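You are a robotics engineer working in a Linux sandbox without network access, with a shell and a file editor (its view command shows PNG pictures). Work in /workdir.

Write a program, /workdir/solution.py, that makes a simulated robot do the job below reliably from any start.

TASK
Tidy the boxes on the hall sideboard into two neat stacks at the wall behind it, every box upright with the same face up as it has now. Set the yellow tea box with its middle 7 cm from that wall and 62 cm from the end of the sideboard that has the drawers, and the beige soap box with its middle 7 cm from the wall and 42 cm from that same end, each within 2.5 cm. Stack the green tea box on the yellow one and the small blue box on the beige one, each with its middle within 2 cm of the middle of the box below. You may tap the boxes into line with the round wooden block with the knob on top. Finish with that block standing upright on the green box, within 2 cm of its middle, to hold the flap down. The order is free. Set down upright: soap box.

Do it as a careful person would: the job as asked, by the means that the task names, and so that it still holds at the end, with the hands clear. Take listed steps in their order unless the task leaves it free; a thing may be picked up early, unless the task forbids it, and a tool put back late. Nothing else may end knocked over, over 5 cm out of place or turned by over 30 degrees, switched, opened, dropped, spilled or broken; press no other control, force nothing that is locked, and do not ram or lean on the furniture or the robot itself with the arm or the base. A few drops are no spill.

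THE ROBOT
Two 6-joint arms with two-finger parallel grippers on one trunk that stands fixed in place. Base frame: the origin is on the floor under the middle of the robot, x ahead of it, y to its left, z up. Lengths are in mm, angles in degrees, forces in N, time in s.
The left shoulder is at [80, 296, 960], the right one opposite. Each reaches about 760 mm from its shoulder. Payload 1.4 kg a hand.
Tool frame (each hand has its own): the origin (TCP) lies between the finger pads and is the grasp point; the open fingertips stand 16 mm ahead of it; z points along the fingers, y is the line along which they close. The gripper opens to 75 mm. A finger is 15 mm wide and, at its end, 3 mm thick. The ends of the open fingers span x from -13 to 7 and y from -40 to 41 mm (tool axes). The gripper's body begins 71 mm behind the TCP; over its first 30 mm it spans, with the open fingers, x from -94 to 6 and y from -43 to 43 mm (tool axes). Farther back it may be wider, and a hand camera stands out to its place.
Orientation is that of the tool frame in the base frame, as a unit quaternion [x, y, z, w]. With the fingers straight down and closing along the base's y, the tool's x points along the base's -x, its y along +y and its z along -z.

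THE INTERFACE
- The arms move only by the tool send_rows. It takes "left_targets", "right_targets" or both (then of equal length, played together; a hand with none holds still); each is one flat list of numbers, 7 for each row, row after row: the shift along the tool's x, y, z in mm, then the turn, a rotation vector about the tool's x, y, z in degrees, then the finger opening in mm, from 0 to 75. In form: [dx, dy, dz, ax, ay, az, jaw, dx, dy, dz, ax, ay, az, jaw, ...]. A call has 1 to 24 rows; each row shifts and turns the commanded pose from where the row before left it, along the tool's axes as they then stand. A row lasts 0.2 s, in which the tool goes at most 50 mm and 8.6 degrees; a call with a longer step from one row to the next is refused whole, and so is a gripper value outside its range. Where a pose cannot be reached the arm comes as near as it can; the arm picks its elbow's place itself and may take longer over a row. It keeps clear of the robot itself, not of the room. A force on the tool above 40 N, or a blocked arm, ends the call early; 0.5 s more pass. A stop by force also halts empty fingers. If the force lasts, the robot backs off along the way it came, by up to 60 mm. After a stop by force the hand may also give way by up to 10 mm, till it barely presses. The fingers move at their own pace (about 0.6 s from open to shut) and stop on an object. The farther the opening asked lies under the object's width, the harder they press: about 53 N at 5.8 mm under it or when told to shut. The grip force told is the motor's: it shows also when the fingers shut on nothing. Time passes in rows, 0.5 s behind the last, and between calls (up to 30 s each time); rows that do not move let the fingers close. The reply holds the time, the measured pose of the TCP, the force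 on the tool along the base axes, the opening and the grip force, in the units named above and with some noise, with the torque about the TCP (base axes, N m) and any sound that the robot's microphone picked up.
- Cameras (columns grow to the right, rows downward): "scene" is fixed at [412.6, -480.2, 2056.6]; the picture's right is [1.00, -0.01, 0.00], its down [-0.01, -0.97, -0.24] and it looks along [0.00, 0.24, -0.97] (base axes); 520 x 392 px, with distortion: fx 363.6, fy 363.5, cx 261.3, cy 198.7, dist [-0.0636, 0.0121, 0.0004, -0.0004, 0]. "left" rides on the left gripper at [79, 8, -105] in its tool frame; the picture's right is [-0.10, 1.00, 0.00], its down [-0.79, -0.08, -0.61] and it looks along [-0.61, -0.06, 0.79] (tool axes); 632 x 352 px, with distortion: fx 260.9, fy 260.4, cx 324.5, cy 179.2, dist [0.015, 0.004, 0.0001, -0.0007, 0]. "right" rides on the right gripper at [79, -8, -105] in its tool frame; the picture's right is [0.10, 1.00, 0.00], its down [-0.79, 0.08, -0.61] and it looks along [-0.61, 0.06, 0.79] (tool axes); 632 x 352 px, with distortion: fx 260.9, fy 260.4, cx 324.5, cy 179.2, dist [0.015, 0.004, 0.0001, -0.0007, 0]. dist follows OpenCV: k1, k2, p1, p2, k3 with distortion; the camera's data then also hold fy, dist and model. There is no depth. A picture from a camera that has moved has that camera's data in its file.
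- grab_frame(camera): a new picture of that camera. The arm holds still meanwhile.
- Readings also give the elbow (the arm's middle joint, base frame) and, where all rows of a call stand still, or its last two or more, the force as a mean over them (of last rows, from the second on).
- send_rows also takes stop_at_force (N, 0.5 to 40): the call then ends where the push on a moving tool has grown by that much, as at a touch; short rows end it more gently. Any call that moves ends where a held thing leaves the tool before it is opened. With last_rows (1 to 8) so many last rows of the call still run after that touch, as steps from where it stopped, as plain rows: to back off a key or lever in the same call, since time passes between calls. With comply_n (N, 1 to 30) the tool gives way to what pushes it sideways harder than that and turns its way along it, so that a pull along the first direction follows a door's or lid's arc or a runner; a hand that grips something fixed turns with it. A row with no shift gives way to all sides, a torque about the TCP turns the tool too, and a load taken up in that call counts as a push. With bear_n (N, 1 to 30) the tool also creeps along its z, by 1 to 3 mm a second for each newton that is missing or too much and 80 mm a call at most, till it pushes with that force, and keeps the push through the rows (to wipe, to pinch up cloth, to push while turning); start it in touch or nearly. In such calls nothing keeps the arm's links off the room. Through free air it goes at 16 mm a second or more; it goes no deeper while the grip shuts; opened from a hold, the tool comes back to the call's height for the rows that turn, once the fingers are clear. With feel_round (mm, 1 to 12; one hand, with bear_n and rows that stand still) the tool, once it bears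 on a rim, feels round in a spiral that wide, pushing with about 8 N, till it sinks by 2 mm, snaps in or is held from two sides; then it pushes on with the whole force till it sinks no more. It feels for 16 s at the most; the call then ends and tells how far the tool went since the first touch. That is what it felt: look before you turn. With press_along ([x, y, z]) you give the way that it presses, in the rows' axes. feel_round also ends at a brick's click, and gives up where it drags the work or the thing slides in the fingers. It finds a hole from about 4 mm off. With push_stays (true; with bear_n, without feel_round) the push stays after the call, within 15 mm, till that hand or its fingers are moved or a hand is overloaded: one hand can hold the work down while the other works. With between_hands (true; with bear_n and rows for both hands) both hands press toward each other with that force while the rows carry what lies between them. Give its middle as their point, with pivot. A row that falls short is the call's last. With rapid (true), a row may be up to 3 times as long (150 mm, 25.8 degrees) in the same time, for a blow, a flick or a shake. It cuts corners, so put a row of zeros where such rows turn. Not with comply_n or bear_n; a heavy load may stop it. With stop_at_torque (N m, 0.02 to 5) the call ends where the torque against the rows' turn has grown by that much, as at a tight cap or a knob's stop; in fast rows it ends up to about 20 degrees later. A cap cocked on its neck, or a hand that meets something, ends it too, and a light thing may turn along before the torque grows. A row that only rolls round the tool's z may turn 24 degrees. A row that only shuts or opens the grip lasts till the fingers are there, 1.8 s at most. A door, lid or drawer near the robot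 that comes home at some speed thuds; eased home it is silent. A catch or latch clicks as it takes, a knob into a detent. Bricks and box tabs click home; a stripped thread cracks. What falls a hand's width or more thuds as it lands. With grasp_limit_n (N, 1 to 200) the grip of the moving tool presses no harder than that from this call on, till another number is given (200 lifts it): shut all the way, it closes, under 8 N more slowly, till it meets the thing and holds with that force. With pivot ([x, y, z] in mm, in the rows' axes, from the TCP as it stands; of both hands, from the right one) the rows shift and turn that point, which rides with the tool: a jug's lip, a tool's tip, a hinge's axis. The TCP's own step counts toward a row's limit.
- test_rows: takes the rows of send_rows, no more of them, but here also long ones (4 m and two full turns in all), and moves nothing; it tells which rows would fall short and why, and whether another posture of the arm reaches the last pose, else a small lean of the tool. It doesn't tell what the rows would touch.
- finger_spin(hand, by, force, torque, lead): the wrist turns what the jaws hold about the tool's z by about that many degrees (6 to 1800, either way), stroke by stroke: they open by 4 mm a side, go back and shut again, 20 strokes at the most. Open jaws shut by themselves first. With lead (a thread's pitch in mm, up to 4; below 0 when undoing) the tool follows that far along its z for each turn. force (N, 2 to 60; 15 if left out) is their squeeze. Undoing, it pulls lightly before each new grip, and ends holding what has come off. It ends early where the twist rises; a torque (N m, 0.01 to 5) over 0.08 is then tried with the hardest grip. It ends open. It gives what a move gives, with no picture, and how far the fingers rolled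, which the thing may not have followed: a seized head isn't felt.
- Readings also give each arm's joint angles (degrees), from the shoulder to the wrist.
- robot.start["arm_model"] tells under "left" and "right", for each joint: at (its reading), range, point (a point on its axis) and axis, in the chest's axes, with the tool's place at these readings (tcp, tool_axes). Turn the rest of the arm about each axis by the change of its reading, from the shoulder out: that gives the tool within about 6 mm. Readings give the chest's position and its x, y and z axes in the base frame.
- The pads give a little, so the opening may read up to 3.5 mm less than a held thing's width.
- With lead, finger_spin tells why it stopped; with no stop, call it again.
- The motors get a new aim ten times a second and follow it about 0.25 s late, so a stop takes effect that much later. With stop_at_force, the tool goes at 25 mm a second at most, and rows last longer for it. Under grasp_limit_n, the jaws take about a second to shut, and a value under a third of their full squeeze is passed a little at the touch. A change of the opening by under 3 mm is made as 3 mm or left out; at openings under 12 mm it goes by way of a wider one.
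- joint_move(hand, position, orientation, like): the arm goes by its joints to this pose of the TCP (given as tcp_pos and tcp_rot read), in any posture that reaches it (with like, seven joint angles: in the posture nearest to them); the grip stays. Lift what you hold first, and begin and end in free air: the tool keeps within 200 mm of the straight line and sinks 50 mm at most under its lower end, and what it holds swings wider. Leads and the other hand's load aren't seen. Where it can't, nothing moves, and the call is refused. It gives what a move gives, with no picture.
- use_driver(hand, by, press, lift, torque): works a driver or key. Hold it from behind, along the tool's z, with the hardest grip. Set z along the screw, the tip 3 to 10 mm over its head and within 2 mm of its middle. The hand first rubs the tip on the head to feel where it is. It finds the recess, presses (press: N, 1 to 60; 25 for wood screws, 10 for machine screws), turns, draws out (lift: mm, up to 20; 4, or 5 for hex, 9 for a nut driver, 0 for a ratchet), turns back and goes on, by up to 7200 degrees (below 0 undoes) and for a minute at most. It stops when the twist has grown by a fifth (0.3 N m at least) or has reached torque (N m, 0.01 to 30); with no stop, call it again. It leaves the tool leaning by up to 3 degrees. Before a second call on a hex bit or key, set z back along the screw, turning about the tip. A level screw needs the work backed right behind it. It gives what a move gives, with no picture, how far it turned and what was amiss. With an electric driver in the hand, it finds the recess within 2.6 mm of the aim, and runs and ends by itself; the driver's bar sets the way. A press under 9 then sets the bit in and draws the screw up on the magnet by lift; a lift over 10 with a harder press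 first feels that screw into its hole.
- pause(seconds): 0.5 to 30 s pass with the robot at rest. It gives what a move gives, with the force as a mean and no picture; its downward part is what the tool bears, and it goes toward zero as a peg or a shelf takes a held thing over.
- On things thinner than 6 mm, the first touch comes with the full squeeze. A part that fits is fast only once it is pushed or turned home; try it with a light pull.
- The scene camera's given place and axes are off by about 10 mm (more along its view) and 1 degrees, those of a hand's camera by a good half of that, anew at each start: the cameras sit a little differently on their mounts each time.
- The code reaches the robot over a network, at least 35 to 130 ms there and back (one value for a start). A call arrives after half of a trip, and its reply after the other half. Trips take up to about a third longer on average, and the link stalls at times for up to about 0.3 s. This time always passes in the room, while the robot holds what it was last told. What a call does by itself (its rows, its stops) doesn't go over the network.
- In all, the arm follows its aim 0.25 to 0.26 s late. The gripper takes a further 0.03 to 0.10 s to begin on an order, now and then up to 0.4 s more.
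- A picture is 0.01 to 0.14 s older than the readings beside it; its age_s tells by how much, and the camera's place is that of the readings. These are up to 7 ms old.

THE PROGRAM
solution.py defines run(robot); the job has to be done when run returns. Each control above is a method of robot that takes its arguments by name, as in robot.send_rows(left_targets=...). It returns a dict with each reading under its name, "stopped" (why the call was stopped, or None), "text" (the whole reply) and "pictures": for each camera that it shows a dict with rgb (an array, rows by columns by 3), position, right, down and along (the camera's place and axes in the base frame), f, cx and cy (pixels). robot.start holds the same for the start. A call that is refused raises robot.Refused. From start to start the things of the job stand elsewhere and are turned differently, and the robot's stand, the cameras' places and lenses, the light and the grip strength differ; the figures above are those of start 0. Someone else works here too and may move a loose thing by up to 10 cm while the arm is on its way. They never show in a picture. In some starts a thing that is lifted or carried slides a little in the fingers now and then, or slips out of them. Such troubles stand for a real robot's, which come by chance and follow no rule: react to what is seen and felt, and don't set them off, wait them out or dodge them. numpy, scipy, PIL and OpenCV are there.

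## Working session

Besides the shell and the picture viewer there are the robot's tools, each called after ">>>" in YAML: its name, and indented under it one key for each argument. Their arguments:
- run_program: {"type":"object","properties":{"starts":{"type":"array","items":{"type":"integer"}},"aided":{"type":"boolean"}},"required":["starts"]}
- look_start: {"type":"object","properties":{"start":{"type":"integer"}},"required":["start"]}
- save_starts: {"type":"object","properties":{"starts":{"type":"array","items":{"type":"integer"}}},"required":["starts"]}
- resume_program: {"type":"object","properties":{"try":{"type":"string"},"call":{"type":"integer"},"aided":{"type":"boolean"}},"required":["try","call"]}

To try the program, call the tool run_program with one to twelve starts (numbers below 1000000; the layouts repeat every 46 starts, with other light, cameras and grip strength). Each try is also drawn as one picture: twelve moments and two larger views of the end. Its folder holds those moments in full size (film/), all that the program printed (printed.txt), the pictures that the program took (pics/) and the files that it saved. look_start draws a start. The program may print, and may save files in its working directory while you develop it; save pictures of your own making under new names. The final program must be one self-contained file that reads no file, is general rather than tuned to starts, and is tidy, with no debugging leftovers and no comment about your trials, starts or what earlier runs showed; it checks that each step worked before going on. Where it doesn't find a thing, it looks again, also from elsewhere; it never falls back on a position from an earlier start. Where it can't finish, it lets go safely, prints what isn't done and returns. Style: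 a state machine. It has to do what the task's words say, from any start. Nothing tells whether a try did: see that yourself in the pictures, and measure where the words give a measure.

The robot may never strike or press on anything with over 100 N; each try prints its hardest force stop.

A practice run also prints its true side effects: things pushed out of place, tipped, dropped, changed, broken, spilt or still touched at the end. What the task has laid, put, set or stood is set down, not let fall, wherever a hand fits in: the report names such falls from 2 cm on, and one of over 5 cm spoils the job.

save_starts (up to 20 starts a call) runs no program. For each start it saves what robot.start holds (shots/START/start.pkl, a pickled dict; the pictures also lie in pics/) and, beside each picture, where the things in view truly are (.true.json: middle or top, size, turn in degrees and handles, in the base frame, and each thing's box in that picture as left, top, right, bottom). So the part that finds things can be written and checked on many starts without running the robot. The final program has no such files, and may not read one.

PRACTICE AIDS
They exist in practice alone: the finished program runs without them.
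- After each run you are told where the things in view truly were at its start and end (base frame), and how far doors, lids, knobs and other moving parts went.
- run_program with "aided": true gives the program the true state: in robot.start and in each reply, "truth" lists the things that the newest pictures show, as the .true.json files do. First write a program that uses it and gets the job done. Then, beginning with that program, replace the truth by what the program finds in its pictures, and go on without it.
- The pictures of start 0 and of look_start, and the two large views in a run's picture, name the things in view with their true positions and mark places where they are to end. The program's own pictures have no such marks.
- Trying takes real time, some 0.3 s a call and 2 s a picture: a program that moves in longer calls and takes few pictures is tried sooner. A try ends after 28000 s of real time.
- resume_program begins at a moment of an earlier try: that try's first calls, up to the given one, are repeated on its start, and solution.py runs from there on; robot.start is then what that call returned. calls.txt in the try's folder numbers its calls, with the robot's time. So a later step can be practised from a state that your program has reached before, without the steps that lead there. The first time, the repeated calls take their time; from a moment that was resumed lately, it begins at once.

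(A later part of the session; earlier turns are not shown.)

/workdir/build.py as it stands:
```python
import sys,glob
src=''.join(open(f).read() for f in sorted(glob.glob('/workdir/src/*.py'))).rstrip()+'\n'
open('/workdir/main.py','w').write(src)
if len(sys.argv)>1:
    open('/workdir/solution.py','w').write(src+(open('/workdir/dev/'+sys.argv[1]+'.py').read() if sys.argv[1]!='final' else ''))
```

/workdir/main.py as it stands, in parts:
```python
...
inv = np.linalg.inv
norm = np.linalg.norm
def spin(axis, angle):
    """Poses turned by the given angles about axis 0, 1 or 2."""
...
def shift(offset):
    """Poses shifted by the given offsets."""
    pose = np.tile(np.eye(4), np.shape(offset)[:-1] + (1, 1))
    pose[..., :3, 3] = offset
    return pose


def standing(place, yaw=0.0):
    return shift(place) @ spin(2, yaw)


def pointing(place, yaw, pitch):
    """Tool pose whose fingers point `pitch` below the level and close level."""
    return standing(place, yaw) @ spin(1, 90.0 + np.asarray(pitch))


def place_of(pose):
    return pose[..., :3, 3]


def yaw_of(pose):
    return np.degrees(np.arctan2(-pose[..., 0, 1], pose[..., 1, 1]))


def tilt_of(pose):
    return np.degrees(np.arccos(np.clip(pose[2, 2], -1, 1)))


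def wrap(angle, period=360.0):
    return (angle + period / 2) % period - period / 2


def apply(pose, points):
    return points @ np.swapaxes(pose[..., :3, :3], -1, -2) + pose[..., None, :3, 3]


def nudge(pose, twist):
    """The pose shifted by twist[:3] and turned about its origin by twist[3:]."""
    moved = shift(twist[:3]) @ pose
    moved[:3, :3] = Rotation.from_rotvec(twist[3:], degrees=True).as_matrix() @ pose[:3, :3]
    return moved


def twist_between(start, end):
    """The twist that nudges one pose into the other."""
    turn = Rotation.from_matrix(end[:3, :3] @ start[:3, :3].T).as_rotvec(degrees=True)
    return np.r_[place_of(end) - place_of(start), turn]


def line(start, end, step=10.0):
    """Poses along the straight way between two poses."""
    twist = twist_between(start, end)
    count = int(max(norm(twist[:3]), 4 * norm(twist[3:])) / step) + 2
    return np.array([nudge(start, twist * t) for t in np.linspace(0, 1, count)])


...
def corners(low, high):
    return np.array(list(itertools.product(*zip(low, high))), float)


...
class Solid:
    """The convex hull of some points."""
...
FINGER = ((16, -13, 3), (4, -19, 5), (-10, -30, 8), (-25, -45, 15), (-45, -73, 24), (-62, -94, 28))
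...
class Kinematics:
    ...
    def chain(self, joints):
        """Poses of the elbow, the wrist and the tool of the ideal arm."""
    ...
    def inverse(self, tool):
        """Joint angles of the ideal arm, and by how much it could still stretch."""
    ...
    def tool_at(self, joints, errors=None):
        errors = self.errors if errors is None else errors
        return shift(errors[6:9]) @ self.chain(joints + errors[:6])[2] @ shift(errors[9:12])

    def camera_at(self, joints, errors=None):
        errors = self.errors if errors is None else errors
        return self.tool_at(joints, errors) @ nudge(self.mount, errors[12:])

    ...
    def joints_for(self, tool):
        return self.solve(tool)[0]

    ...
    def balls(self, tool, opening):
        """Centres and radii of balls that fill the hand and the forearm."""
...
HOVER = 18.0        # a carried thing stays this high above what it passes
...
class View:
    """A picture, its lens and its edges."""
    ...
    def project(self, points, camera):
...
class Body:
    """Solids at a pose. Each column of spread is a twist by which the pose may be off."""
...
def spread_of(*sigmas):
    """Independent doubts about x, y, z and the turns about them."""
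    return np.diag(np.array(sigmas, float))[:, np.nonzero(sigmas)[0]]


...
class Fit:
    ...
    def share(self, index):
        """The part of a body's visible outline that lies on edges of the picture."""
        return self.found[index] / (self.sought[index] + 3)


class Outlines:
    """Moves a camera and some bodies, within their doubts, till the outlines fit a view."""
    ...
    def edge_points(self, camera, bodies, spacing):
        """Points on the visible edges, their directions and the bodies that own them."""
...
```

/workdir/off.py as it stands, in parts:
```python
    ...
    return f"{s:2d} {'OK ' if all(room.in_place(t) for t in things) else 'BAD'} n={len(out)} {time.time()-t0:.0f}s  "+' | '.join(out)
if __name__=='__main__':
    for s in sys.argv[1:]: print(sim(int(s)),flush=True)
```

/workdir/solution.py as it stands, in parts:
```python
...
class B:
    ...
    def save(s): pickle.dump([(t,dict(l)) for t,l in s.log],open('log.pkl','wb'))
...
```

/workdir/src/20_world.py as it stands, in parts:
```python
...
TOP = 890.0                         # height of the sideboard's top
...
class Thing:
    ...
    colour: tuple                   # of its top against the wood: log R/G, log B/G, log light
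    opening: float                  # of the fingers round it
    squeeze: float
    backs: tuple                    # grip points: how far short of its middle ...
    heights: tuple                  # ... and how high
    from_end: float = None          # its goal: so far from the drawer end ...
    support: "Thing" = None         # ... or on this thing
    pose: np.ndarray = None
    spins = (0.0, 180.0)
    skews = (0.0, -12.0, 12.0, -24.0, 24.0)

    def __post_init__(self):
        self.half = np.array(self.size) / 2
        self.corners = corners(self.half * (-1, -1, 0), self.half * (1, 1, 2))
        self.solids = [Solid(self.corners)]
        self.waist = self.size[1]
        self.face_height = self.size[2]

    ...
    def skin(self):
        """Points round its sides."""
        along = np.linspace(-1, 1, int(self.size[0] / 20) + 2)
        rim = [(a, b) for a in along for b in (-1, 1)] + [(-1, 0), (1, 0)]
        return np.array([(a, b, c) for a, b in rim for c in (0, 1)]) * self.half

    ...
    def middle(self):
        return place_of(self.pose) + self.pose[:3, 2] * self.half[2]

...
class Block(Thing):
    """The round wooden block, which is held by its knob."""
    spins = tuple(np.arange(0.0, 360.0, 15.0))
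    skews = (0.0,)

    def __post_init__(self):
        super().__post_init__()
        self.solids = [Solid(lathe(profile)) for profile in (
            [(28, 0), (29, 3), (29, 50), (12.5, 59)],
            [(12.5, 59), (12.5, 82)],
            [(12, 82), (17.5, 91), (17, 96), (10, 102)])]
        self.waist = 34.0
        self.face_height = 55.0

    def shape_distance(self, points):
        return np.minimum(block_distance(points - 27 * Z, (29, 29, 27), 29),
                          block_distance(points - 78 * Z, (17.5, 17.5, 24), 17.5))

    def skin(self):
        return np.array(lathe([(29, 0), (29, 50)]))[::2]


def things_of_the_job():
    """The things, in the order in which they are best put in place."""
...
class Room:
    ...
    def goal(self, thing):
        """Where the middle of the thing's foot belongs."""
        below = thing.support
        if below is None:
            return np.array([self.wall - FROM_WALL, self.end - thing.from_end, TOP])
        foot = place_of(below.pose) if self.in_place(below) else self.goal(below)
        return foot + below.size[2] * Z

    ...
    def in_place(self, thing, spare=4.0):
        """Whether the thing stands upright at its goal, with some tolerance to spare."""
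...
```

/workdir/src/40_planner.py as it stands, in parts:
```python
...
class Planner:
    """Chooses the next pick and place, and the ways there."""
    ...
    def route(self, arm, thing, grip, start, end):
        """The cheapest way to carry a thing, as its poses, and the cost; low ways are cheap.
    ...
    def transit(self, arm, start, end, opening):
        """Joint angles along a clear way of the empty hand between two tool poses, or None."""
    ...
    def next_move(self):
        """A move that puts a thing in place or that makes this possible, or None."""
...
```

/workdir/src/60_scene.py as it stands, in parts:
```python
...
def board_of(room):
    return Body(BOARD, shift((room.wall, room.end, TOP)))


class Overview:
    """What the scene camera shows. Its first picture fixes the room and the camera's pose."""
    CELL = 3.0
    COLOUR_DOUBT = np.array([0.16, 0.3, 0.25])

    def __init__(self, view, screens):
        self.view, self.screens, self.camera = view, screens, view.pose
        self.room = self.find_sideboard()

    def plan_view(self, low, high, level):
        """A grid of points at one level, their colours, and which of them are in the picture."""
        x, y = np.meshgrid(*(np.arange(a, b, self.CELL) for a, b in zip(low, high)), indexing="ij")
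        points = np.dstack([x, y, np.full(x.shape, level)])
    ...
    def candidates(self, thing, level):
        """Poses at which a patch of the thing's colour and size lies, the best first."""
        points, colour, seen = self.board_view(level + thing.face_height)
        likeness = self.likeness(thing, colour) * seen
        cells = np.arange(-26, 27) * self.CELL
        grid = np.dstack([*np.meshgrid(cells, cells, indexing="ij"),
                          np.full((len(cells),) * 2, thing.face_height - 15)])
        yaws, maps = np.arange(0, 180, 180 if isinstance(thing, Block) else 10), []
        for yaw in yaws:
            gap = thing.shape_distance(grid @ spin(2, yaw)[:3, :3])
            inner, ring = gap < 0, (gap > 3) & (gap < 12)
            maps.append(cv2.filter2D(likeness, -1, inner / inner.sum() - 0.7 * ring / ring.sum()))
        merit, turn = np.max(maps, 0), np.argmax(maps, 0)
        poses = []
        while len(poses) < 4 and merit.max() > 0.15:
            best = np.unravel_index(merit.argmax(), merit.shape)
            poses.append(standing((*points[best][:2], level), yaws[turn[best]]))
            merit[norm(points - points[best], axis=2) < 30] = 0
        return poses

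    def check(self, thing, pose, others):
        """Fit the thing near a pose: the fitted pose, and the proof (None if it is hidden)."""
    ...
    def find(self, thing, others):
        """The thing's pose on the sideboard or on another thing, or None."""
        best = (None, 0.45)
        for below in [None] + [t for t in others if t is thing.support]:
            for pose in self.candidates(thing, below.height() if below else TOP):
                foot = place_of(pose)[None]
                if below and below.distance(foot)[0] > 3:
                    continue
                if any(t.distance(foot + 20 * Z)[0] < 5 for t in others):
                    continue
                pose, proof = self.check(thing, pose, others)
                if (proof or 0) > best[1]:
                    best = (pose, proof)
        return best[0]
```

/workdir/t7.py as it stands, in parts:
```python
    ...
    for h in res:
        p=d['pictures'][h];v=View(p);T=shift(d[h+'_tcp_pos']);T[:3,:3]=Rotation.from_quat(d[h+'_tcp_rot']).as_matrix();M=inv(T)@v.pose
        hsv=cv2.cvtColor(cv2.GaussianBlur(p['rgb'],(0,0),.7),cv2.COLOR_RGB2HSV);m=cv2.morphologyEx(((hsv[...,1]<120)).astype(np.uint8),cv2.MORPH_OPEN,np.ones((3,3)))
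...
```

```bash
cd /workdir && cat > src/70_arm.py <<'E'

# --------------------------------------------------------- moving and looking

# The tip and the heel of an open finger, as the hand camera sees them, in tool axes.
FINGER_MARKS = np.array([(4.0, 39.7, 14.0), (6.0, 65.0, -62.0)])
PALM = Solid(corners((-94, -52, -90), (8, 52, -60)))


class Interrupted(Exception):
    """A motion was stopped before its end."""


def read_pose(reply, name):
    pose = shift(reply[f"{name}_tcp_pos"])
    pose[:3, :3] = Rotation.from_quat(reply[f"{name}_tcp_rot"]).as_matrix()
    return pose


class Arm(Kinematics):
    """One arm of the robot with its gripper and its camera."""
    DRIFT = np.r_[np.full(6, 0.1), np.full(3, 0.7), np.full(3, 0.3), np.zeros(6)]

    def __init__(self, robot, name):
        camera = View(robot.start["pictures"][name]).pose
        super().__init__(name, inv(read_pose(robot.start, name)) @ camera)
        self.robot = robot
        self.read(robot.start)
        self.command = self.joints
        self.opening = 75.0

    def read(self, reply):
        self.joints = self.inverse(read_pose(reply, self.name))[0]
        self.width = reply[f"{self.name}_grip_width"]

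    def tool(self):
        return self.tool_at(self.joints)

    def send(self, aims, **options):
        """Play the rows that lead through some joint angles."""
        for first in range(0, len(aims), 24):
            poses = self.chain(np.array([self.command, *aims[first:first + 24]]))[2]
            rows = [[*twist_between(np.eye(4), step), self.opening]
                    for step in inv(poses[:-1]) @ poses[1:]]
            reply = self.robot.send_rows(**{f"{self.name}_targets": np.ravel(rows).tolist()},
                                         **options)
            self.read(reply)
            self.command = aims[first + len(rows) - 1]
            if reply["stopped"] or "out of reach" in reply["text"]:
                self.command = self.joints
            if reply["stopped"]:
                raise Interrupted(reply["stopped"])

    def follow(self, legs, pace, steady=False):
        """Go along legs of joint angles at `pace` mm a row, easing in and out of each.

        A steady motion keeps the lead that the command has over the soft joints.
        """
        aims = []
        for leg in legs:
            poses = self.chain(leg)[2]
            steps = [twist_between(a, b) for a, b in zip(poses, poses[1:])]
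            marks = np.cumsum([0] + [max(norm(s[:3]), 6 * norm(s[3:])) + 1e-6 for s in steps])
            if marks[-1] > 0.5:
                speeds = np.ones(int(marks[-1] / pace) + 2)
                speeds[[0, -1]] = 0.5
                ticks = np.cumsum(speeds) / speeds.sum() * marks[-1]
                aims += list(np.array([np.interp(ticks, marks, joint) for joint in leg.T]).T)
        if aims:
            kept = np.ones(len(aims)) if steady else np.linspace(1, 0, len(aims) + 1)[1:]
            self.send(np.array(aims) + kept[:, None] * (self.command - self.joints))

    def move(self, tools, pace=20, steady=False):
        """Go in straight lines through tool poses."""
        legs = [self.joints_for(line(a, b)) for a, b in zip([self.tool(), *tools], tools)]
        self.follow(legs, pace, steady)

    def settle(self, tool, tolerance=(2.0, 2.0, 2.0)):
        """Take up what the soft joints fall short of a pose, along the tool's axes."""
        for _ in range(3):
            off = twist_between(np.eye(4), inv(tool) @ self.tool())
            if (abs(off[:3]) < tolerance).all() and norm(off[3:]) < 1.5:
                return
            self.move([tool], pace=8, steady=True)

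    def set_opening(self, opening, **options):
        self.opening = float(opening)
        self.send([self.command] * 2, **options)

    def finger_screen(self, tool):
        fingers = [Solid([(x, side * (self.width / 2 + y), z) for z, back, thick in FINGER
                          for x in (back, 7) for y in (0, thick)]) for side in (-1, 1)]
        return Body(fingers + [PALM], tool)

    def screen(self):
        """The hand and the forearm, which hide things from the other cameras."""
        centres, radii = self.balls(self.tool(), self.width)
        points = centres[:, None] + 0.75 * radii[:, None, None] * corners((-1,) * 3, (1,) * 3)
        parts = np.split(points, [36, len(points) - 5])
        return Body([Solid(part.reshape(-1, 3)) for part in parts], np.eye(4))

    def picture(self):
        view = View(self.robot.grab_frame(camera=self.name)["pictures"][self.name])
        self.joints = self.inverse(view.pose @ inv(self.mount))[0]
        return view

    def slope(self, function):
        """How a function of the errors changes with each of them."""
        base = function(self.errors)
        return np.array([(function(self.errors + 0.01 * unit) - base) / 0.01
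                         for unit in np.eye(len(self.errors))]).T

    def find_fingers(self, view):
        """Learn how the camera sits from the open fingers, seen against the bright wall."""
        marks = np.vstack([FINGER_MARKS * (1, -1, 1), FINGER_MARKS])

        def expected(errors):
            return view.project(marks, nudge(self.mount, errors[12:])).ravel()
        dark = view.light < 0.55 * np.median(view.light[view.rows // 2:])
        _, labels = cv2.connectedComponents(
            cv2.morphologyEx(dark.astype(np.uint8), cv2.MORPH_OPEN, np.ones((3, 3))))
        seen = []
        for side in (-1, 1):
            column, row = view.project(np.array([6, side * 48, -35]), self.mount).astype(int)
            pixels = np.argwhere(labels == labels[row, column])[:, ::-1]
            pixels = pixels[abs(pixels - (column, row)).max(1) < 110]
            outward = side * pixels[:, 0]
            near = pixels[abs(pixels[:, 0] - column) < 75]
            seen += [near[near[:, 1] < near[:, 1].min() + 5].mean(0),
                     pixels[outward > outward.max() - 4].mean(0)]
        slope = self.slope(expected)
        noise = np.diag(np.tile([1.0, 1.0, 4.0, 4.0], 2) ** 2)
        off = np.ravel(seen) - expected(self.errors)
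        weight = inv(slope @ self.covariance @ slope.T + noise)
        if off @ weight @ off > 40:
            return False
        gain = self.covariance @ slope.T @ weight
        self.errors = self.errors + gain @ off
        self.covariance = self.covariance - gain @ slope @ self.covariance
        return True

    def locate(self, view, room, things, held=None, sought=None):
        """Correct the arm's errors and the things' poses by a view.

        Gives, for each thing in view, the share of its outline that was found.
        """
        self.covariance = self.covariance + np.diag(self.DRIFT ** 2)
        root = np.linalg.cholesky(self.covariance)
        pose = self.camera_at(self.joints)
        slope = self.slope(lambda errors: twist_between(pose, self.camera_at(self.joints, errors)))
        bodies = [Body(t.solids, t.pose, spread_of(1.5, 1.5, 0, 0, 0, 1.5) * (1 + (t is sought)))
                  for t in things]
        screens = [self.finger_screen(self.tool())]
        if held:
            screens.append(Body(held.solids, held.pose))
        fit = Outlines(view, Body([], pose, slope @ root), bodies + [board_of(room)], screens).fit()
        if fit is None or fit.score < 0.35:
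            return {}
        self.errors = self.errors + root @ fit.steps[0]
        self.covariance = root @ fit.covariances[0] @ root.T
        shares = {t: fit.share(i) for i, t in enumerate(things) if fit.sought[i] > 15}
        for thing, pose in zip(things, fit.poses[1:]):
            if shares.get(thing, 0) > 0.45:
                thing.pose = pose
        return shares

    def locate_held(self, view, thing, grip, doubt):
        """The tool's pose in the axes of the thing that it holds, or None if that isn't seen."""
        pose = inv(grip)
        turns = np.c_[Y * 0.8, X * 0.2, Z * 0.2, pose[:3, 2] * 0.4] * doubt
        spread = np.c_[spread_of(doubt, 1, doubt, 0, 0, 0),
                       np.r_[np.cross(np.radians(turns.T), place_of(pose)).T, turns]]
        fit = Outlines(view, Body([], nudge(self.mount, self.errors[12:])),
                       [Body(thing.solids, pose, spread)], [self.finger_screen(np.eye(4))]).fit()
        return inv(fit.poses[1]) if fit and fit.score > 0.4 else None

E
cat > src/80_machine.py <<'E'

# ------------------------------------------------------------ the state machine

class State(Enum):
    UNFOLD = auto()
    SURVEY = auto()
    CALIBRATE = auto()
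    CHOOSE = auto()
    APPROACH = auto()
    GRASP = auto()
    LIFT = auto()
    CARRY = auto()
    SET_DOWN = auto()
    RELEASE = auto()
    WITHDRAW = auto()
    VERIFY = auto()
    GIVE_UP = auto()
    DONE = auto()


class Job:
    """Each state is the method of its name, which gives the next state."""
    MOST_MOVES = 22

    def __init__(self, robot):
        self.robot = robot
        self.arms = [Arm(robot, "left"), Arm(robot, "right")]
        self.things = things_of_the_job()
        self.overview = self.room = self.planner = None
        self.calibrated = False
        self.moves_tried = 0
        self.move = None        # the pick and place in hand
        self.grip = None        # the tool's pose in the axes of the held thing

    def run(self):
        state = State.UNFOLD
        while state is not State.DONE:
            state = getattr(self, state.name.lower())()

    # Helpers

    @property
    def arm(self):
        return self.move.arm

    @property
    def thing(self):
        return self.move.thing

    def known(self, but=None):
        return [t for t in self.things if t.pose is not None and t is not but]

    def travel(self, arm, tool):
        """Take an empty hand to a pose; False if there is no clear way."""
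        way = self.planner.transit(arm, arm.tool(), tool, arm.opening)
        if way is not None:
            arm.follow([way], pace=36)
        return way is not None

    def go_home(self, arm):
        if not self.travel(arm, arm.tool_at(arm.home)):
            arm.follow([np.linspace(arm.joints, arm.home, 30)], pace=20)

    def look(self, arm, sought=None):
        return arm.locate(arm.picture(), self.room, self.known(), sought=sought)

    def look_from_above(self):
        view = View(self.robot.grab_frame(camera="scene")["pictures"]["scene"])
        screens = [arm.screen() for arm in self.arms]
        if self.room is None:
            self.overview = Overview(view, screens)
            self.room = self.overview.room
        self.overview.view, self.overview.screens = view, screens

    def covered(self, thing):
        """Whether another thing stands on this one."""
        return any(t.pose[2, 3] > TOP + 20 and thing.distance(place_of(t.pose)[None])[0] < 5
                   for t in self.known(thing))

    def holds(self):
        return -6 < self.arm.width - self.thing.waist < 14

    def look_at_load(self, doubt):
        """Measure how the thing sits in the fingers; False if it isn't seen there."""
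        arm, thing = self.arm, self.thing
        view = arm.picture()
        grip = arm.locate_held(view, thing, self.grip, doubt)
        if grip is not None:
            self.grip = grip
        thing.pose = arm.tool() @ inv(self.grip)
        arm.locate(view, self.room, self.known(thing), held=thing)
        thing.pose = arm.tool() @ inv(self.grip)
        return grip is not None

    # States

    def unfold(self):
        for arm in self.arms:
            arm.move([shift(max(1000 - arm.tool()[2, 3], 0) * Z) @ arm.tool()], pace=30)
            arm.follow([np.linspace(arm.joints, arm.home, 30)], pace=36)
        return State.SURVEY

    def survey(self):
        self.look_from_above()
        self.planner = Planner(self.room, self.things, self.arms)
        for thing in reversed(self.known()):
            if not self.covered(thing):
                pose, proof = self.overview.check(thing, thing.pose, self.known(thing))
                if proof is not None:
                    thing.pose = pose if proof > Overview.PROOF else None
        for thing in sorted(self.things, key=lambda t: -norm(t.colour[:2])):
            if thing.pose is None:
                thing.pose = self.overview.find(thing, self.known())
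        if len(self.known()) < len(self.things):
            return State.GIVE_UP
        return State.CHOOSE if self.calibrated else State.CALIBRATE

    def calibrate(self):
        for arm in self.arms:
            view = arm.picture()
            arm.find_fingers(view)
            arm.locate(view, self.room, self.known())
            nearest = sorted(self.known(), key=lambda t: abs(t.middle()[1] - arm.shoulder[1]))
            target = np.mean([t.middle() for t in nearest[:2]], 0)
            for distance, yaw, pitch in ((130, -15, 62), (60, 25, 42)):
                tool = (standing((*target[:2], TOP + 175), arm.side * yaw)
                        @ pointing(-distance * X, 0, pitch))
                if self.travel(arm, tool):
                    self.look(arm)
            self.go_home(arm)
        self.calibrated = True
        return State.SURVEY

    def choose(self):
        if all(self.room.in_place(t) for t in self.things):
            return State.VERIFY
        self.moves_tried += 1
        self.move = self.planner.next_move() if self.moves_tried <= self.MOST_MOVES else None
        return State.APPROACH if self.move else State.GIVE_UP

    def pick_tool(self, share=0.0):
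        """The tool's pose for the grip, or that share of the way out, by the thing's last pose."""
        pick = self.move.pick
        spun = wrap(yaw_of(self.thing.pose) - yaw_of(pick.pose), 180)
        pose = standing(place_of(self.thing.pose), yaw_of(pick.pose) + spun * self.thing.cornered)
        return pose @ inv(pick.pose) @ shift(share * pick.lead) @ pick.tool

    def approach(self):
        arm, thing = self.arm, self.thing
        arm.opening = thing.opening
        if not self.travel(arm, self.pick_tool(1)):
            return State.WITHDRAW
        mouth = 1 - 12 / norm(self.move.pick.lead)
        for _ in range(3):
            before = place_of(thing.pose)
            if self.look(arm, thing).get(thing, 0) < 0.4:
                return State.WITHDRAW
            there = norm(place_of(arm.tool()) - place_of(self.pick_tool(mouth))) < 6
            if there and norm(place_of(thing.pose) - before) < 3:
                return State.GRASP
            arm.move([self.pick_tool(mouth)], pace=10, steady=True)
        return State.WITHDRAW

    def grasp(self):
        arm, thing = self.arm, self.thing
        arm.settle(self.pick_tool(1 - 12 / norm(self.move.pick.lead)), (5, 1.5, 6))
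        arm.move([self.pick_tool()], pace=12, steady=True)
        self.look(arm, thing)
        arm.settle(self.pick_tool(), (3, 2, 3))
        planned = self.move.grip()
        self.grip = planned @ inv(self.pick_tool()) @ arm.tool()
        self.grip = spin(2, -yaw_of(self.grip)) @ self.grip
        self.grip[1, 3] = 0.0
        arm.set_opening(0, grasp_limit_n=thing.squeeze)
        return State.LIFT if self.holds() else State.RELEASE

    def lift(self):
        arm = self.arm
        lifted = shift(HOVER * Z) @ arm.tool()
        arm.move([lifted], pace=8)
        self.look_at_load(doubt=5)
        if not self.holds():
            return State.RELEASE
        return State.CARRY

    def carry(self):
        arm, thing, move = self.arm, self.thing, self.move
        start = standing(place_of(thing.pose), yaw_of(thing.pose))
        way, _ = self.planner.route(arm, thing, self.grip, start, move.put.pose)
        way = move.way if way is None else way
        arm.move(way[:-1] @ self.grip)
        self.look_at_load(doubt=3)
        if norm(way[-1] - way[-2]) > 1:
            arm.settle(way[-2] @ self.grip, (4, 4, 4))
            arm.move([way[-1] @ self.grip], pace=16, steady=True)
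            self.look_at_load(doubt=3)
        return State.SET_DOWN if self.holds() else State.RELEASE

    def set_down(self):
        arm, pose = self.arm, self.move.put.pose
        tool = pose @ self.grip
        arm.settle(shift(0.7 * HOVER * Z) @ tool, (4, 1.5, 3))
        for _ in range(3):
            arm.move([shift(-2 * Z) @ tool], pace=6, steady=True)
            if arm.tool()[2, 3] < tool[2, 3] + 1.5:
                break
        self.thing.pose = arm.tool() @ inv(self.grip)
        self.thing.pose = standing((*place_of(self.thing.pose)[:2], pose[2, 3]),
                                   yaw_of(self.thing.pose))
        return State.RELEASE

    def release(self):
        arm = self.arm
        arm.set_opening(self.thing.opening)
        stance = min(self.move.pick, self.move.put,
                     key=lambda s: norm(place_of(s.tool) - place_of(arm.tool())))
        arm.move([shift(stance.lead) @ arm.tool()], pace=12, steady=True)
        self.grip = None
        self.look(arm, self.thing)
        return State.WITHDRAW

    def withdraw(self):
        self.go_home(self.arm)
        return State.SURVEY

    def verify(self):
        return State.DONE

    def give_up(self):
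        print("Not done:", ", ".join(t.name for t in self.things if not self.room.in_place(t)))
        return State.DONE


def run(robot):
    Job(robot).run()
E
python - <<'E'
p='/workdir/src/20_world.py';s=open(p).read()
s=s.replace("    spins = (0.0, 180.0)\n","    cornered = True\n    spins = (0.0, 180.0)\n").replace("    spins = tuple(np.arange","    cornered = False\n    spins = tuple(np.arange")
open(p,'w').write(s)
p='/workdir/src/60_scene.py';s=open(p).read()
s=s.replace("    CELL = 3.0\n","    CELL = 3.0\n    PROOF = 0.55\n").replace("best = (None, 0.45)","best = (None, self.PROOF)")
s=s.replace("180 if isinstance(thing, Block) else 10","10 if thing.cornered else 180")
s=s.replace('''                foot = place_of(pose)[None]
''','''                foot = place_of(pose)[None]
                if apply(pose, thing.skin())[:, 0].max() > self.room.wall + 6:
                    continue
''')
open(p,'w').write(s)
E
cat > dev/wrap.py <<'E'


# ======================= development wrapper =======================
import pickle as _pk, sys as _sys, time as _time, traceback as _tb
_NAMES={'laun':0,'dye ':1,'camo':2,'mint':3,'grat':4}
_SHORT=['soap','blue','yell','gree','bloc']
class _Rec:
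    def __init__(s,robot):
        s._r=robot;s.start=robot.start;s.Refused=robot.Refused;s.log=[('start',{},dict(robot.start))];s.truth={};s.clock=0;s.see(robot.start);s.last={}
    def see(s,r):
        for t in r.get('truth',None) or []:
            if t['name'][:4] in _NAMES: s.truth[_NAMES[t['name'][:4]]]=t
            if 'drawer' in t['name'] and not hasattr(s,'corner'): s.corner=np.array([t['centre'][0]+285,t['centre'][1]+260,0])
        s.clock=r.get('clock',s.clock)
    def __getattr__(s,n):
        f=getattr(s._r,n)
        def g(**k):
            r=f(**k);s.log.append((n,k,dict(r)));s.see(r)
            if 'clock' in r: s.last=r
            return r
        return g
def _instrument(robot,out):
    np.set_printoptions(precision=1,suppress=True,linewidth=200)
    J=Job(robot);brief=[]
    def P(*a): print(f'[{len(robot.log)-1:3d} {robot.clock:5.1f}]',*a,file=out)
    def err(t):
        k=J.things.index(t);T=robot.truth.get(k)
        if T is None or t.pose is None or not hasattr(robot,'corner'): return ''
        off=np.array([J.room.wall,J.room.end,0])-robot.corner
        return f"e{t.middle()-off-np.array(T['centre'])} y{wrap(yaw_of(t.pose)-T['yaw'],180)*t.cornered:.0f} tilt {tilt_of(t.pose):.0f}/{T['tilt']}"
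    nm=lambda t:_SHORT[J.things.index(t)]
    def wrapm(cls,name,after):
        f=getattr(cls,name);f=getattr(f,'_f',f)
        def g(self,*a,**k):
            r=f(self,*a,**k);after(self,r,a,k);return r
        g._f=f;setattr(cls,name,g)
    last={}
    wrapm(Outlines,'fit',lambda s,r,a,k:last.update(fit=r,o=s))
    def sc(): return f"sc{last['fit'].score:.2f} n{last['fit'].sought.sum()}" if last['fit'] else 'nofit'
    def keep(tag): 
        if getattr(robot,'fits',None) is not None: robot.fits.append((len(robot.log)-1,tag,last['o'],last['fit']))
    wrapm(Arm,'locate',lambda s,r,a,k:(keep('loc'),P('   loc',s.name[0],sc(),' '.join(f'{nm(t)}{v:.2f}' for t,v in r.items()),err(k['sought']) if k.get('sought') else (err(k['held']) if k.get('held') else s.errors))))
    wrapm(Arm,'locate_held',lambda s,r,a,k:(keep('held'),P('   held',sc(),None if r is None else twist_between(a[2],r))))
    wrapm(Arm,'find_fingers',lambda s,r,a,k:P('   fingers',r,s.errors[12:]))
    wrapm(Overview,'check',lambda s,r,a,k:(keep('chk'),P('   chk',nm(a[0]),r[1] and round(r[1],2),place_of(r[0])) if (r[1] or 0)<.7 else 0))
    def sent(s,r,a,k):
        e=twist_between(s.chain(s.command)[2],s.chain(s.joints)[2]);L=robot.last
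        P('   go',s.name[0],len(a[0]),place_of(s.tool()),'err',e[:3],'F',L.get(s.name+'_contact_force'),'w',s.width,L.get(s.name+'_grip_force'),*[l for l in L['text'].split('\n') if any(w in l for w in('reach','sound','clear','thud','heard'))])
    wrapm(Arm,'send',sent)
    for st in State:
        n=st.name.lower()
        if n=='done': continue
        def after(s,r,a,k,n=n):
            x=''
            if n=='choose' and r is State.APPROACH:
                m=s.move;g=m.grip();x=f"{nm(m.thing)}:{m.arm.name[0]} p{np.degrees(np.arcsin(-g[2,2])):.0f} b{abs(g[0,3]):.0f} h{g[2,3]:.0f} s{yaw_of(g):.0f} {place_of(m.pick.pose)}>{place_of(m.put.pose)} z{m.way[2][2,3]-TOP:.0f} c{m.cost:.0f}";brief.append(nm(m.thing)+('*' if norm(place_of(m.put.pose)-s.room.goal(m.thing))>20 else ''))
            if n=='survey': x=' | '.join(f'{nm(t)} '+(err(t) or str(place_of(t.pose)) if t.pose is not None else 'NONE') for t in s.things)
            if (n,r.name) not in _USUAL: brief.append(f'({n}>{r.name}@{len(robot.log)-1})')
            P(n.upper(),'->',r.name,x)
        wrapm(Job,n,after)
    return J,brief
_USUAL={('unfold','SURVEY'),('survey','CALIBRATE'),('calibrate','SURVEY'),('survey','CHOOSE'),('choose','APPROACH'),('approach','GRASP'),('grasp','LIFT'),('lift','CARRY'),('carry','SET_DOWN'),('set_down','RELEASE'),('release','WITHDRAW'),('withdraw','SURVEY'),('choose','VERIFY'),('verify','DONE')}
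def run(robot):
    R=_Rec(robot);out=open('out.txt','w');J,brief=_instrument(R,out)
    try: J.run()
    except Exception:
        _tb.print_exc(file=out);brief.append(_tb.format_exc()[-300:])
    out.close();print(' '.join(brief),f't={R.clock}')
    for n,k,r in R.log:
        if r.get('pictures'): r['pictures']={c:{**p,'rgb':cv2.imencode('.png',np.asarray(p['rgb']))[1]} for c,p in r['pictures'].items()}
    _pk.dump(R.log,open('log.pkl','wb'))
E
python build.py wrap && python -c "import solution"; df -h /workdir | tail -1
```

```text
/dev/vda        252G  1.7G   80G   3% /
```

>>> run_program:
  starts: [0,6]
  aided: true

```text
start 0: the program ran to its end; ended at 8 s after 5 calls; force stops 0; side effects: none; picture: runs/007_start0/film.png
truly, at the start (base frame, mm): camomile box middle [458.0, -328.0, 926.0], turned -180.0 degrees; hall sideboard top [530.0, -150.0, 890.0], turned -180.0 degrees; mint tea box middle [455.0, -202.0, 926.0], turned -180.0 degrees; laundry soap bar middle [585.0, -21.0, 920.0], turned -90.0 degrees; dye box middle [462.0, 111.0, 940.0], turned -90.0 degrees; grater pusher middle [424.0, -102.0, 941.0], turned 11.0 degrees; hall bulb drawer middle [465.0, 150.0, 731.0], slid to 0.0 (shut 0.0, open 210.0); moth paper box middle [423.0, -409.0, 560.0], turned -92.0 degrees; moth paper box middle [482.0, -404.0, 560.0], turned -91.0 degrees; hall cupboard left door middle [356.0, -252.0, 482.0], turned to 0.0 degrees (shut 0.0, open 105.0); hall linen drawer middle [465.0, 150.0, 498.0], slid to 0.0 (shut 0.0, open 210.0); hall cupboard right door middle [356.0, -552.0, 482.0], turned to 0.0 degrees (shut 0.0, open 105.0)
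truly, at the end (base frame, mm): camomile box middle [458.0, -328.0, 926.0], turned -180.0 degrees; hall sideboard top [530.0, -150.0, 890.0], turned -180.0 degrees; mint tea box middle [455.0, -202.0, 926.0], turned -180.0 degrees; laundry soap bar middle [585.0, -21.0, 920.0], turned -90.0 degrees; dye box middle [462.0, 111.0, 940.0], turned -90.0 degrees; grater pusher middle [424.0, -102.0, 941.0], turned 11.0 degrees; hall bulb drawer middle [465.0, 150.0, 731.0], slid to 0.0 (shut 0.0, open 210.0)
truly, parts that move: hall bulb drawer slides from 0 (shut) to 210 (open) mm: 0 at the start, 0 to 0 on the way, 0 at the end; hall cupboard left door turns from 0 (shut) to 105 (open) degrees: 0 at the start, 0 to 0 on the way, 0 at the end; hall linen drawer slides from 0 (shut) to 210 (open) mm: 0 at the start, 0 to 0 on the way, 0 at the end; hall cupboard right door turns from 0 (shut) to 105 (open) degrees: 0 at the start, 0 to 0 on the way, 0 at the end
           ~~~~^^^^^^^
  File "solution.py", line 1478, in keep
    if getattr(robot,'fits',None) is not None: robot.fits.append((len(robot.log)-1,tag,last['o'],last['fit']))
                                               ^^^^^^^^^^^^^^^^^
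AttributeError: 'function' object has no attribute 'append'
 t=8.4

start 6: the program ran to its end; ended at 9 s after 5 calls; force stops 0; side effects: none; picture: runs/007_start6/film.png
truly, at the start (base frame, mm): camomile box middle [484.0, -178.0, 926.0], turned -180.0 degrees; hall sideboard top [530.0, 0.0, 890.0], turned -180.0 degrees; mint tea box middle [452.0, -69.0, 926.0], turned -180.0 degrees; laundry soap bar middle [530.0, 181.0, 920.0], turned -90.0 degrees; dye box middle [468.0, 267.0, 940.0], turned -90.0 degrees; grater pusher middle [544.0, 80.0, 941.0], turned 148.0 degrees; hall bulb drawer middle [465.0, 300.0, 731.0], slid to 0.0 (shut 0.0, open 210.0); moth paper box middle [423.0, -259.0, 560.0], turned -92.0 degrees; moth paper box middle [482.0, -254.0, 560.0], turned -91.0 degrees; hall linen drawer middle [465.0, 300.0, 498.0], slid to 0.0 (shut 0.0, open 210.0); hall cupboard left door middle [356.0, -102.0, 482.0], turned to 0.0 degrees (shut 0.0, open 105.0); hall cupboard right door middle [356.0, -402.0, 482.0], turned to 0.0 degrees (shut 0.0, open 105.0)
truly, at the end (base frame, mm): camomile box middle [484.0, -178.0, 926.0], turned -180.0 degrees; hall sideboard top [530.0, 0.0, 890.0], turned -180.0 degrees; mint tea box middle [452.0, -69.0, 926.0], turned -180.0 degrees; laundry soap bar middle [530.0, 181.0, 920.0], turned -90.0 degrees; dye box middle [468.0, 267.0, 940.0], turned -90.0 degrees; grater pusher middle [544.0, 80.0, 941.0], turned 148.0 degrees; hall bulb drawer middle [465.0, 300.0, 731.0], slid to 0.0 (shut 0.0, open 210.0); hall light switch middle [250.0, -719.0, 1150.0], turned to 8.0 degrees (shut -8.0, open 8.0)
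truly, parts that move: hall bulb drawer slides from 0 (shut) to 210 (open) mm: 0 at the start, 0 to 0 on the way, 0 at the end; hall linen drawer slides from 0 (shut) to 210 (open) mm: 0 at the start, 0 to 0 on the way, 0 at the end; hall cupboard left door turns from 0 (shut) to 105 (open) degrees: 0 at the start, 0 to 0 on the way, 0 at the end; hall cupboard right door turns from 0 (shut) to 105 (open) degrees: 0 at the start, 0 to 0 on the way, 0 at the end; hall light switch turns from -8 (shut) to 8 (open) degrees: 8 at the start, 8 to 8 on the way, 8 at the end
           ~~~~^^^^^^^
  File "solution.py", line 1478, in keep
    if getattr(robot,'fits',None) is not None: robot.fits.append((len(robot.log)-1,tag,last['o'],last['fit']))
                                               ^^^^^^^^^^^^^^^^^
AttributeError: 'function' object has no attribute 'append'
 t=8.6
```

```bash
cd /workdir && sed -i "s/s._r=robot;s.start/s.fits=None;s._r=robot;s.start/" dev/wrap.py && python build.py wrap && wc -l main.py && cat > replay.py <<'E'
"""replay a logged try through the current code; rp(dir, upto) -> job, recorder"""
import sys,pickle,io
import solution as S
from solution import *
from PIL import Image
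def load(d):
    log=pickle.load(open(f'/workdir/runs/{d}/log.pkl','rb'))
    for n,k,r in log:
        for c,p in (r.get('pictures') or {}).items(): p['rgb']=cv2.imdecode(p['rgb'],1)
    return log
class End(BaseException): pass
class Fake:
    class Refused(Exception): pass
    def __init__(s,log,upto): s.log=log;s.start=log[0][2];s.i=0;s.upto=min(upto,len(log)-1)
    def __getattr__(s,n):
        def g(**k):
            s.i+=1
            if s.i>s.upto or s.log[s.i][0]!=n or k.get('camera')!=s.log[s.i][1].get('camera'): raise End()
            return s.log[s.i][2]
        return g
def rp(d,upto=10**6,out=None):
    R=S._Rec(Fake(load(d),upto));R.fits=[];J,b=S._instrument(R,out or io.StringIO())
    try: J.run()
    except End: pass
    return J,R
def draw(o,fit,scale=1,crop=None):
    v=o.view;im=cv2.resize(np.asarray(v.lens['rgb']),None,fx=scale,fy=scale,interpolation=cv2.INTER_CUBIC)
    for poses,col in (([m.pose for m in o.movers],(0,255,255)),(fit.poses if fit else None,(255,0,255))):
        if poses is None: continue
        P=o.edge_points(poses[0],[Body(m.solids,p) for m,p in zip(o.movers[1:],poses[1:])],4/scale if col[0] else 8/scale)[0]
        u=np.round((v.project(P,poses[0])+.5)*scale-.5).astype(int);im[u[:,1],u[:,0]]=col
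        if col[0]: im[np.minimum(u[:,1]+1,im.shape[0]-1),u[:,0]]=col
    return im
def sheet(ims,out='/workdir/pics/a.png',cols=2):
    h=max(i.shape[0] for i in ims);w=max(i.shape[1] for i in ims);M=np.zeros((h*-(-len(ims)//cols),w*cols,3),np.uint8)
    for k,i in enumerate(ims): M[k//cols*h:,k%cols*w:][:i.shape[0],:i.shape[1]]=i
    Image.fromarray(M).save(out)
if __name__=='__main__':
    want=sys.argv[2:];J,R=rp(sys.argv[1],max(int(w.split(':')[0]) for w in want));ims=[]
    for w in want:
        c,*tag=w.split(':');F=[f for f in R.fits if f[0]==int(c) and (not tag or f[1]==tag[0])]
        if F: im=draw(*F[0][2:]);cv2.putText(im,w,(5,im.shape[0]-8),0,.6,(255,0,0),2);ims.append(im)
    sheet(ims)
E
```

```text
1437 main.py
```

>>> run_program:
  starts: [6]
  aided: true

```text
start 6: the program ran to its end; ended at 9 s after 5 calls; force stops 0; side effects: none; picture: runs/008_start6/film.png
truly, at the start (base frame, mm): camomile box middle [484.0, -178.0, 926.0], turned -180.0 degrees; hall sideboard top [530.0, 0.0, 890.0], turned -180.0 degrees; mint tea box middle [452.0, -69.0, 926.0], turned -180.0 degrees; laundry soap bar middle [530.0, 181.0, 920.0], turned -90.0 degrees; dye box middle [468.0, 267.0, 940.0], turned -90.0 degrees; grater pusher middle [544.0, 80.0, 941.0], turned 148.0 degrees; hall bulb drawer middle [465.0, 300.0, 731.0], slid to 0.0 (shut 0.0, open 210.0); moth paper box middle [423.0, -259.0, 560.0], turned -92.0 degrees; moth paper box middle [482.0, -254.0, 560.0], turned -91.0 degrees; hall linen drawer middle [465.0, 300.0, 498.0], slid to 0.0 (shut 0.0, open 210.0); hall cupboard left door middle [356.0, -102.0, 482.0], turned to 0.0 degrees (shut 0.0, open 105.0); hall cupboard right door middle [356.0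, -402.0, 482.0], turned to 0.0 degrees (shut 0.0, open 105.0)
truly, at the end (base frame, mm): camomile box middle [484.0, -178.0, 926.0], turned -180.0 degrees; hall sideboard top [530.0, 0.0, 890.0], turned -180.0 degrees; mint tea box middle [452.0, -69.0, 926.0], turned -180.0 degrees; laundry soap bar middle [530.0, 181.0, 920.0], turned -90.0 degrees; dye box middle [468.0, 267.0, 940.0], turned -90.0 degrees; grater pusher middle [544.0, 80.0, 941.0], turned 148.0 degrees; hall bulb drawer middle [465.0, 300.0, 731.0], slid to 0.0 (shut 0.0, open 210.0); hall light switch middle [250.0, -719.0, 1150.0], turned to 8.0 degrees (shut -8.0, open 8.0)
truly, parts that move: hall bulb drawer slides from 0 (shut) to 210 (open) mm: 0 at the start, 0 to 0 on the way, 0 at the end; hall linen drawer slides from 0 (shut) to 210 (open) mm: 0 at the start, 0 to 0 on the way, 0 at the end; hall cupboard left door turns from 0 (shut) to 105 (open) degrees: 0 at the start, 0 to 0 on the way, 0 at the end; hall cupboard right door turns from 0 (shut) to 105 (open) degrees: 0 at the start, 0 to 0 on the way, 0 at the end; hall light switch turns from -8 (shut) to 8 (open) degrees: 8 at the start, 8 to 8 on the way, 8 at the end
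') for t in s.things)
                                              ~~~^^^
  File "solution.py", line 1466, in err
    off=np.array([J.room.wall,J.room.end,0])-robot.corner
        ~~~~~~~~~~~~~~~~~~~~~~~~~~~~~~~~~~~~^~~~~~~~~~~~~
TypeError: unsupported operand type(s) for -: 'float' and 'function'
 t=8.6
```

```bash
cd /workdir && sed -i "s/s.fits=None;s._r=robot/s.corner=None;s.fits=None;s._r=robot/; s/and not hasattr(s,'corner')/and s.corner is None/; s/or not hasattr(robot,'corner')/or robot.corner is None/" dev/wrap.py && python build.py wrap && python - <<'E'
from replay import *
J,R=rp('008_start6',out=sys.stdout)
E
```

```text
[  1   1.7]    go l 5 [298.7 243.  995.2] err [-1.2 -0.  -4.8] F [-0.9, 0.5, -2.3] w 74.9 0.0
[  2   4.3]    go l 10 [ 274.7  299.8 1076.7] err [-0.3 -0.2  1.7] F [1.5, -0.4, 2.0] w 74.9 0.1
[  3   5.9]    go r 5 [ 298.6 -247.5  996.5] err [-0.3 -1.2 -3.5] F [-0.5, 1.2, -2.8] w 74.9 0.1
[  4   8.6]    go r 10 [ 274.8 -298.7 1075. ] err [-0.2  1.3 -0. ] F [0.3, 2.1, 2.3] w 74.9 0.1
[  4   8.6] UNFOLD -> SURVEY 
[  5   8.6]    chk blue 0.59 [459.3 240.5 890. ]
[  5   8.6]    chk blue 0.6 [458.6 299.7 890. ]
[  5   8.6]    chk blue 0.23 [489.2 282.  890. ]
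[  5   8.6]    chk gree 0.67 [478.9 -63.6 890. ]
[  5   8.6]    chk gree 0.51 [413.9 -62.8 890. ]
[  5   8.6]    chk gree 0.5 [472.  -81.5 890. ]
[  5   8.6]    chk yell 0.63 [ 442.2 -172.9  890. ]
[  5   8.6]    chk yell 0.46 [ 505.3 -201.5  890. ]
[  5   8.6] SURVEY -> CALIBRATE soap e[0.5 1.4 0. ] y1 tilt 0/0 | blue e[-0.2  1.   0. ] y-1 tilt 0/0 | yell e[0.6 0.5 0. ] y-0 tilt 0/0 | gree e[0.8 2.5 0. ] y-1 tilt 0/0 | bloc e[0.4 0.3 0. ] y0 tilt 0/0
```

>>> run_program:
  starts: [6]
  aided: true

```text
start 6: the program ran to its end; ended at 275 s after 183 calls; force stops 0; side effects: none; picture: runs/009_start6/film.png
truly, at the start (base frame, mm): camomile box middle [484.0, -178.0, 926.0], turned -180.0 degrees; hall sideboard top [530.0, 0.0, 890.0], turned -180.0 degrees; mint tea box middle [452.0, -69.0, 926.0], turned -180.0 degrees; laundry soap bar middle [530.0, 181.0, 920.0], turned -90.0 degrees; dye box middle [468.0, 267.0, 940.0], turned -90.0 degrees; grater pusher middle [544.0, 80.0, 941.0], turned 148.0 degrees; hall bulb drawer middle [465.0, 300.0, 731.0], slid to 0.0 (shut 0.0, open 210.0); moth paper box middle [423.0, -259.0, 560.0], turned -92.0 degrees; moth paper box middle [482.0, -254.0, 560.0], turned -91.0 degrees; hall linen drawer middle [465.0, 300.0, 498.0], slid to 0.0 (shut 0.0, open 210.0); hall cupboard left door middle [356.0, -102.0, 482.0], turned to 0.0 degrees (shut 0.0, open 105.0); hall cupboard right door middle [356.0, -402.0, 482.0], turned to 0.0 degrees (shut 0.0, open 105.0)
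truly, at the end (base frame, mm): camomile box middle [667.0, -61.0, 926.0], turned 179.0 degrees; hall sideboard top [530.0, 0.0, 890.0], turned -180.0 degrees; mint tea box middle [666.0, -63.0, 998.0], turned 178.0 degrees; laundry soap bar middle [668.0, 137.0, 920.0], turned 0.0 degrees; dye box middle [667.0, 135.0, 1000.0], turned 1.0 degrees; grater pusher middle [656.0, -65.0, 1085.0], turned 127.0 degrees; hall light switch middle [250.0, -719.0, 1150.0], turned to 8.0 degrees (shut -8.0, open 8.0)
truly, parts that move: hall bulb drawer slides from 0 (shut) to 210 (open) mm: 0 at the start, 0 to 0 on the way, 0 at the end; hall linen drawer slides from 0 (shut) to 210 (open) mm: 0 at the start, 0 to 0 on the way, 0 at the end; hall cupboard left door turns from 0 (shut) to 105 (open) degrees: 0 at the start, 0 to 0 on the way, 0 at the end; hall cupboard right door turns from 0 (shut) to 105 (open) degrees: 0 at the start, 0 to 0 on the way, 0 at the end; hall light switch turns from -8 (shut) to 8 (open) degrees: 8 at the start, 8 to 8 on the way, 8 at the end
blue* soap blue gree* yell gree bloc t=274.9
```

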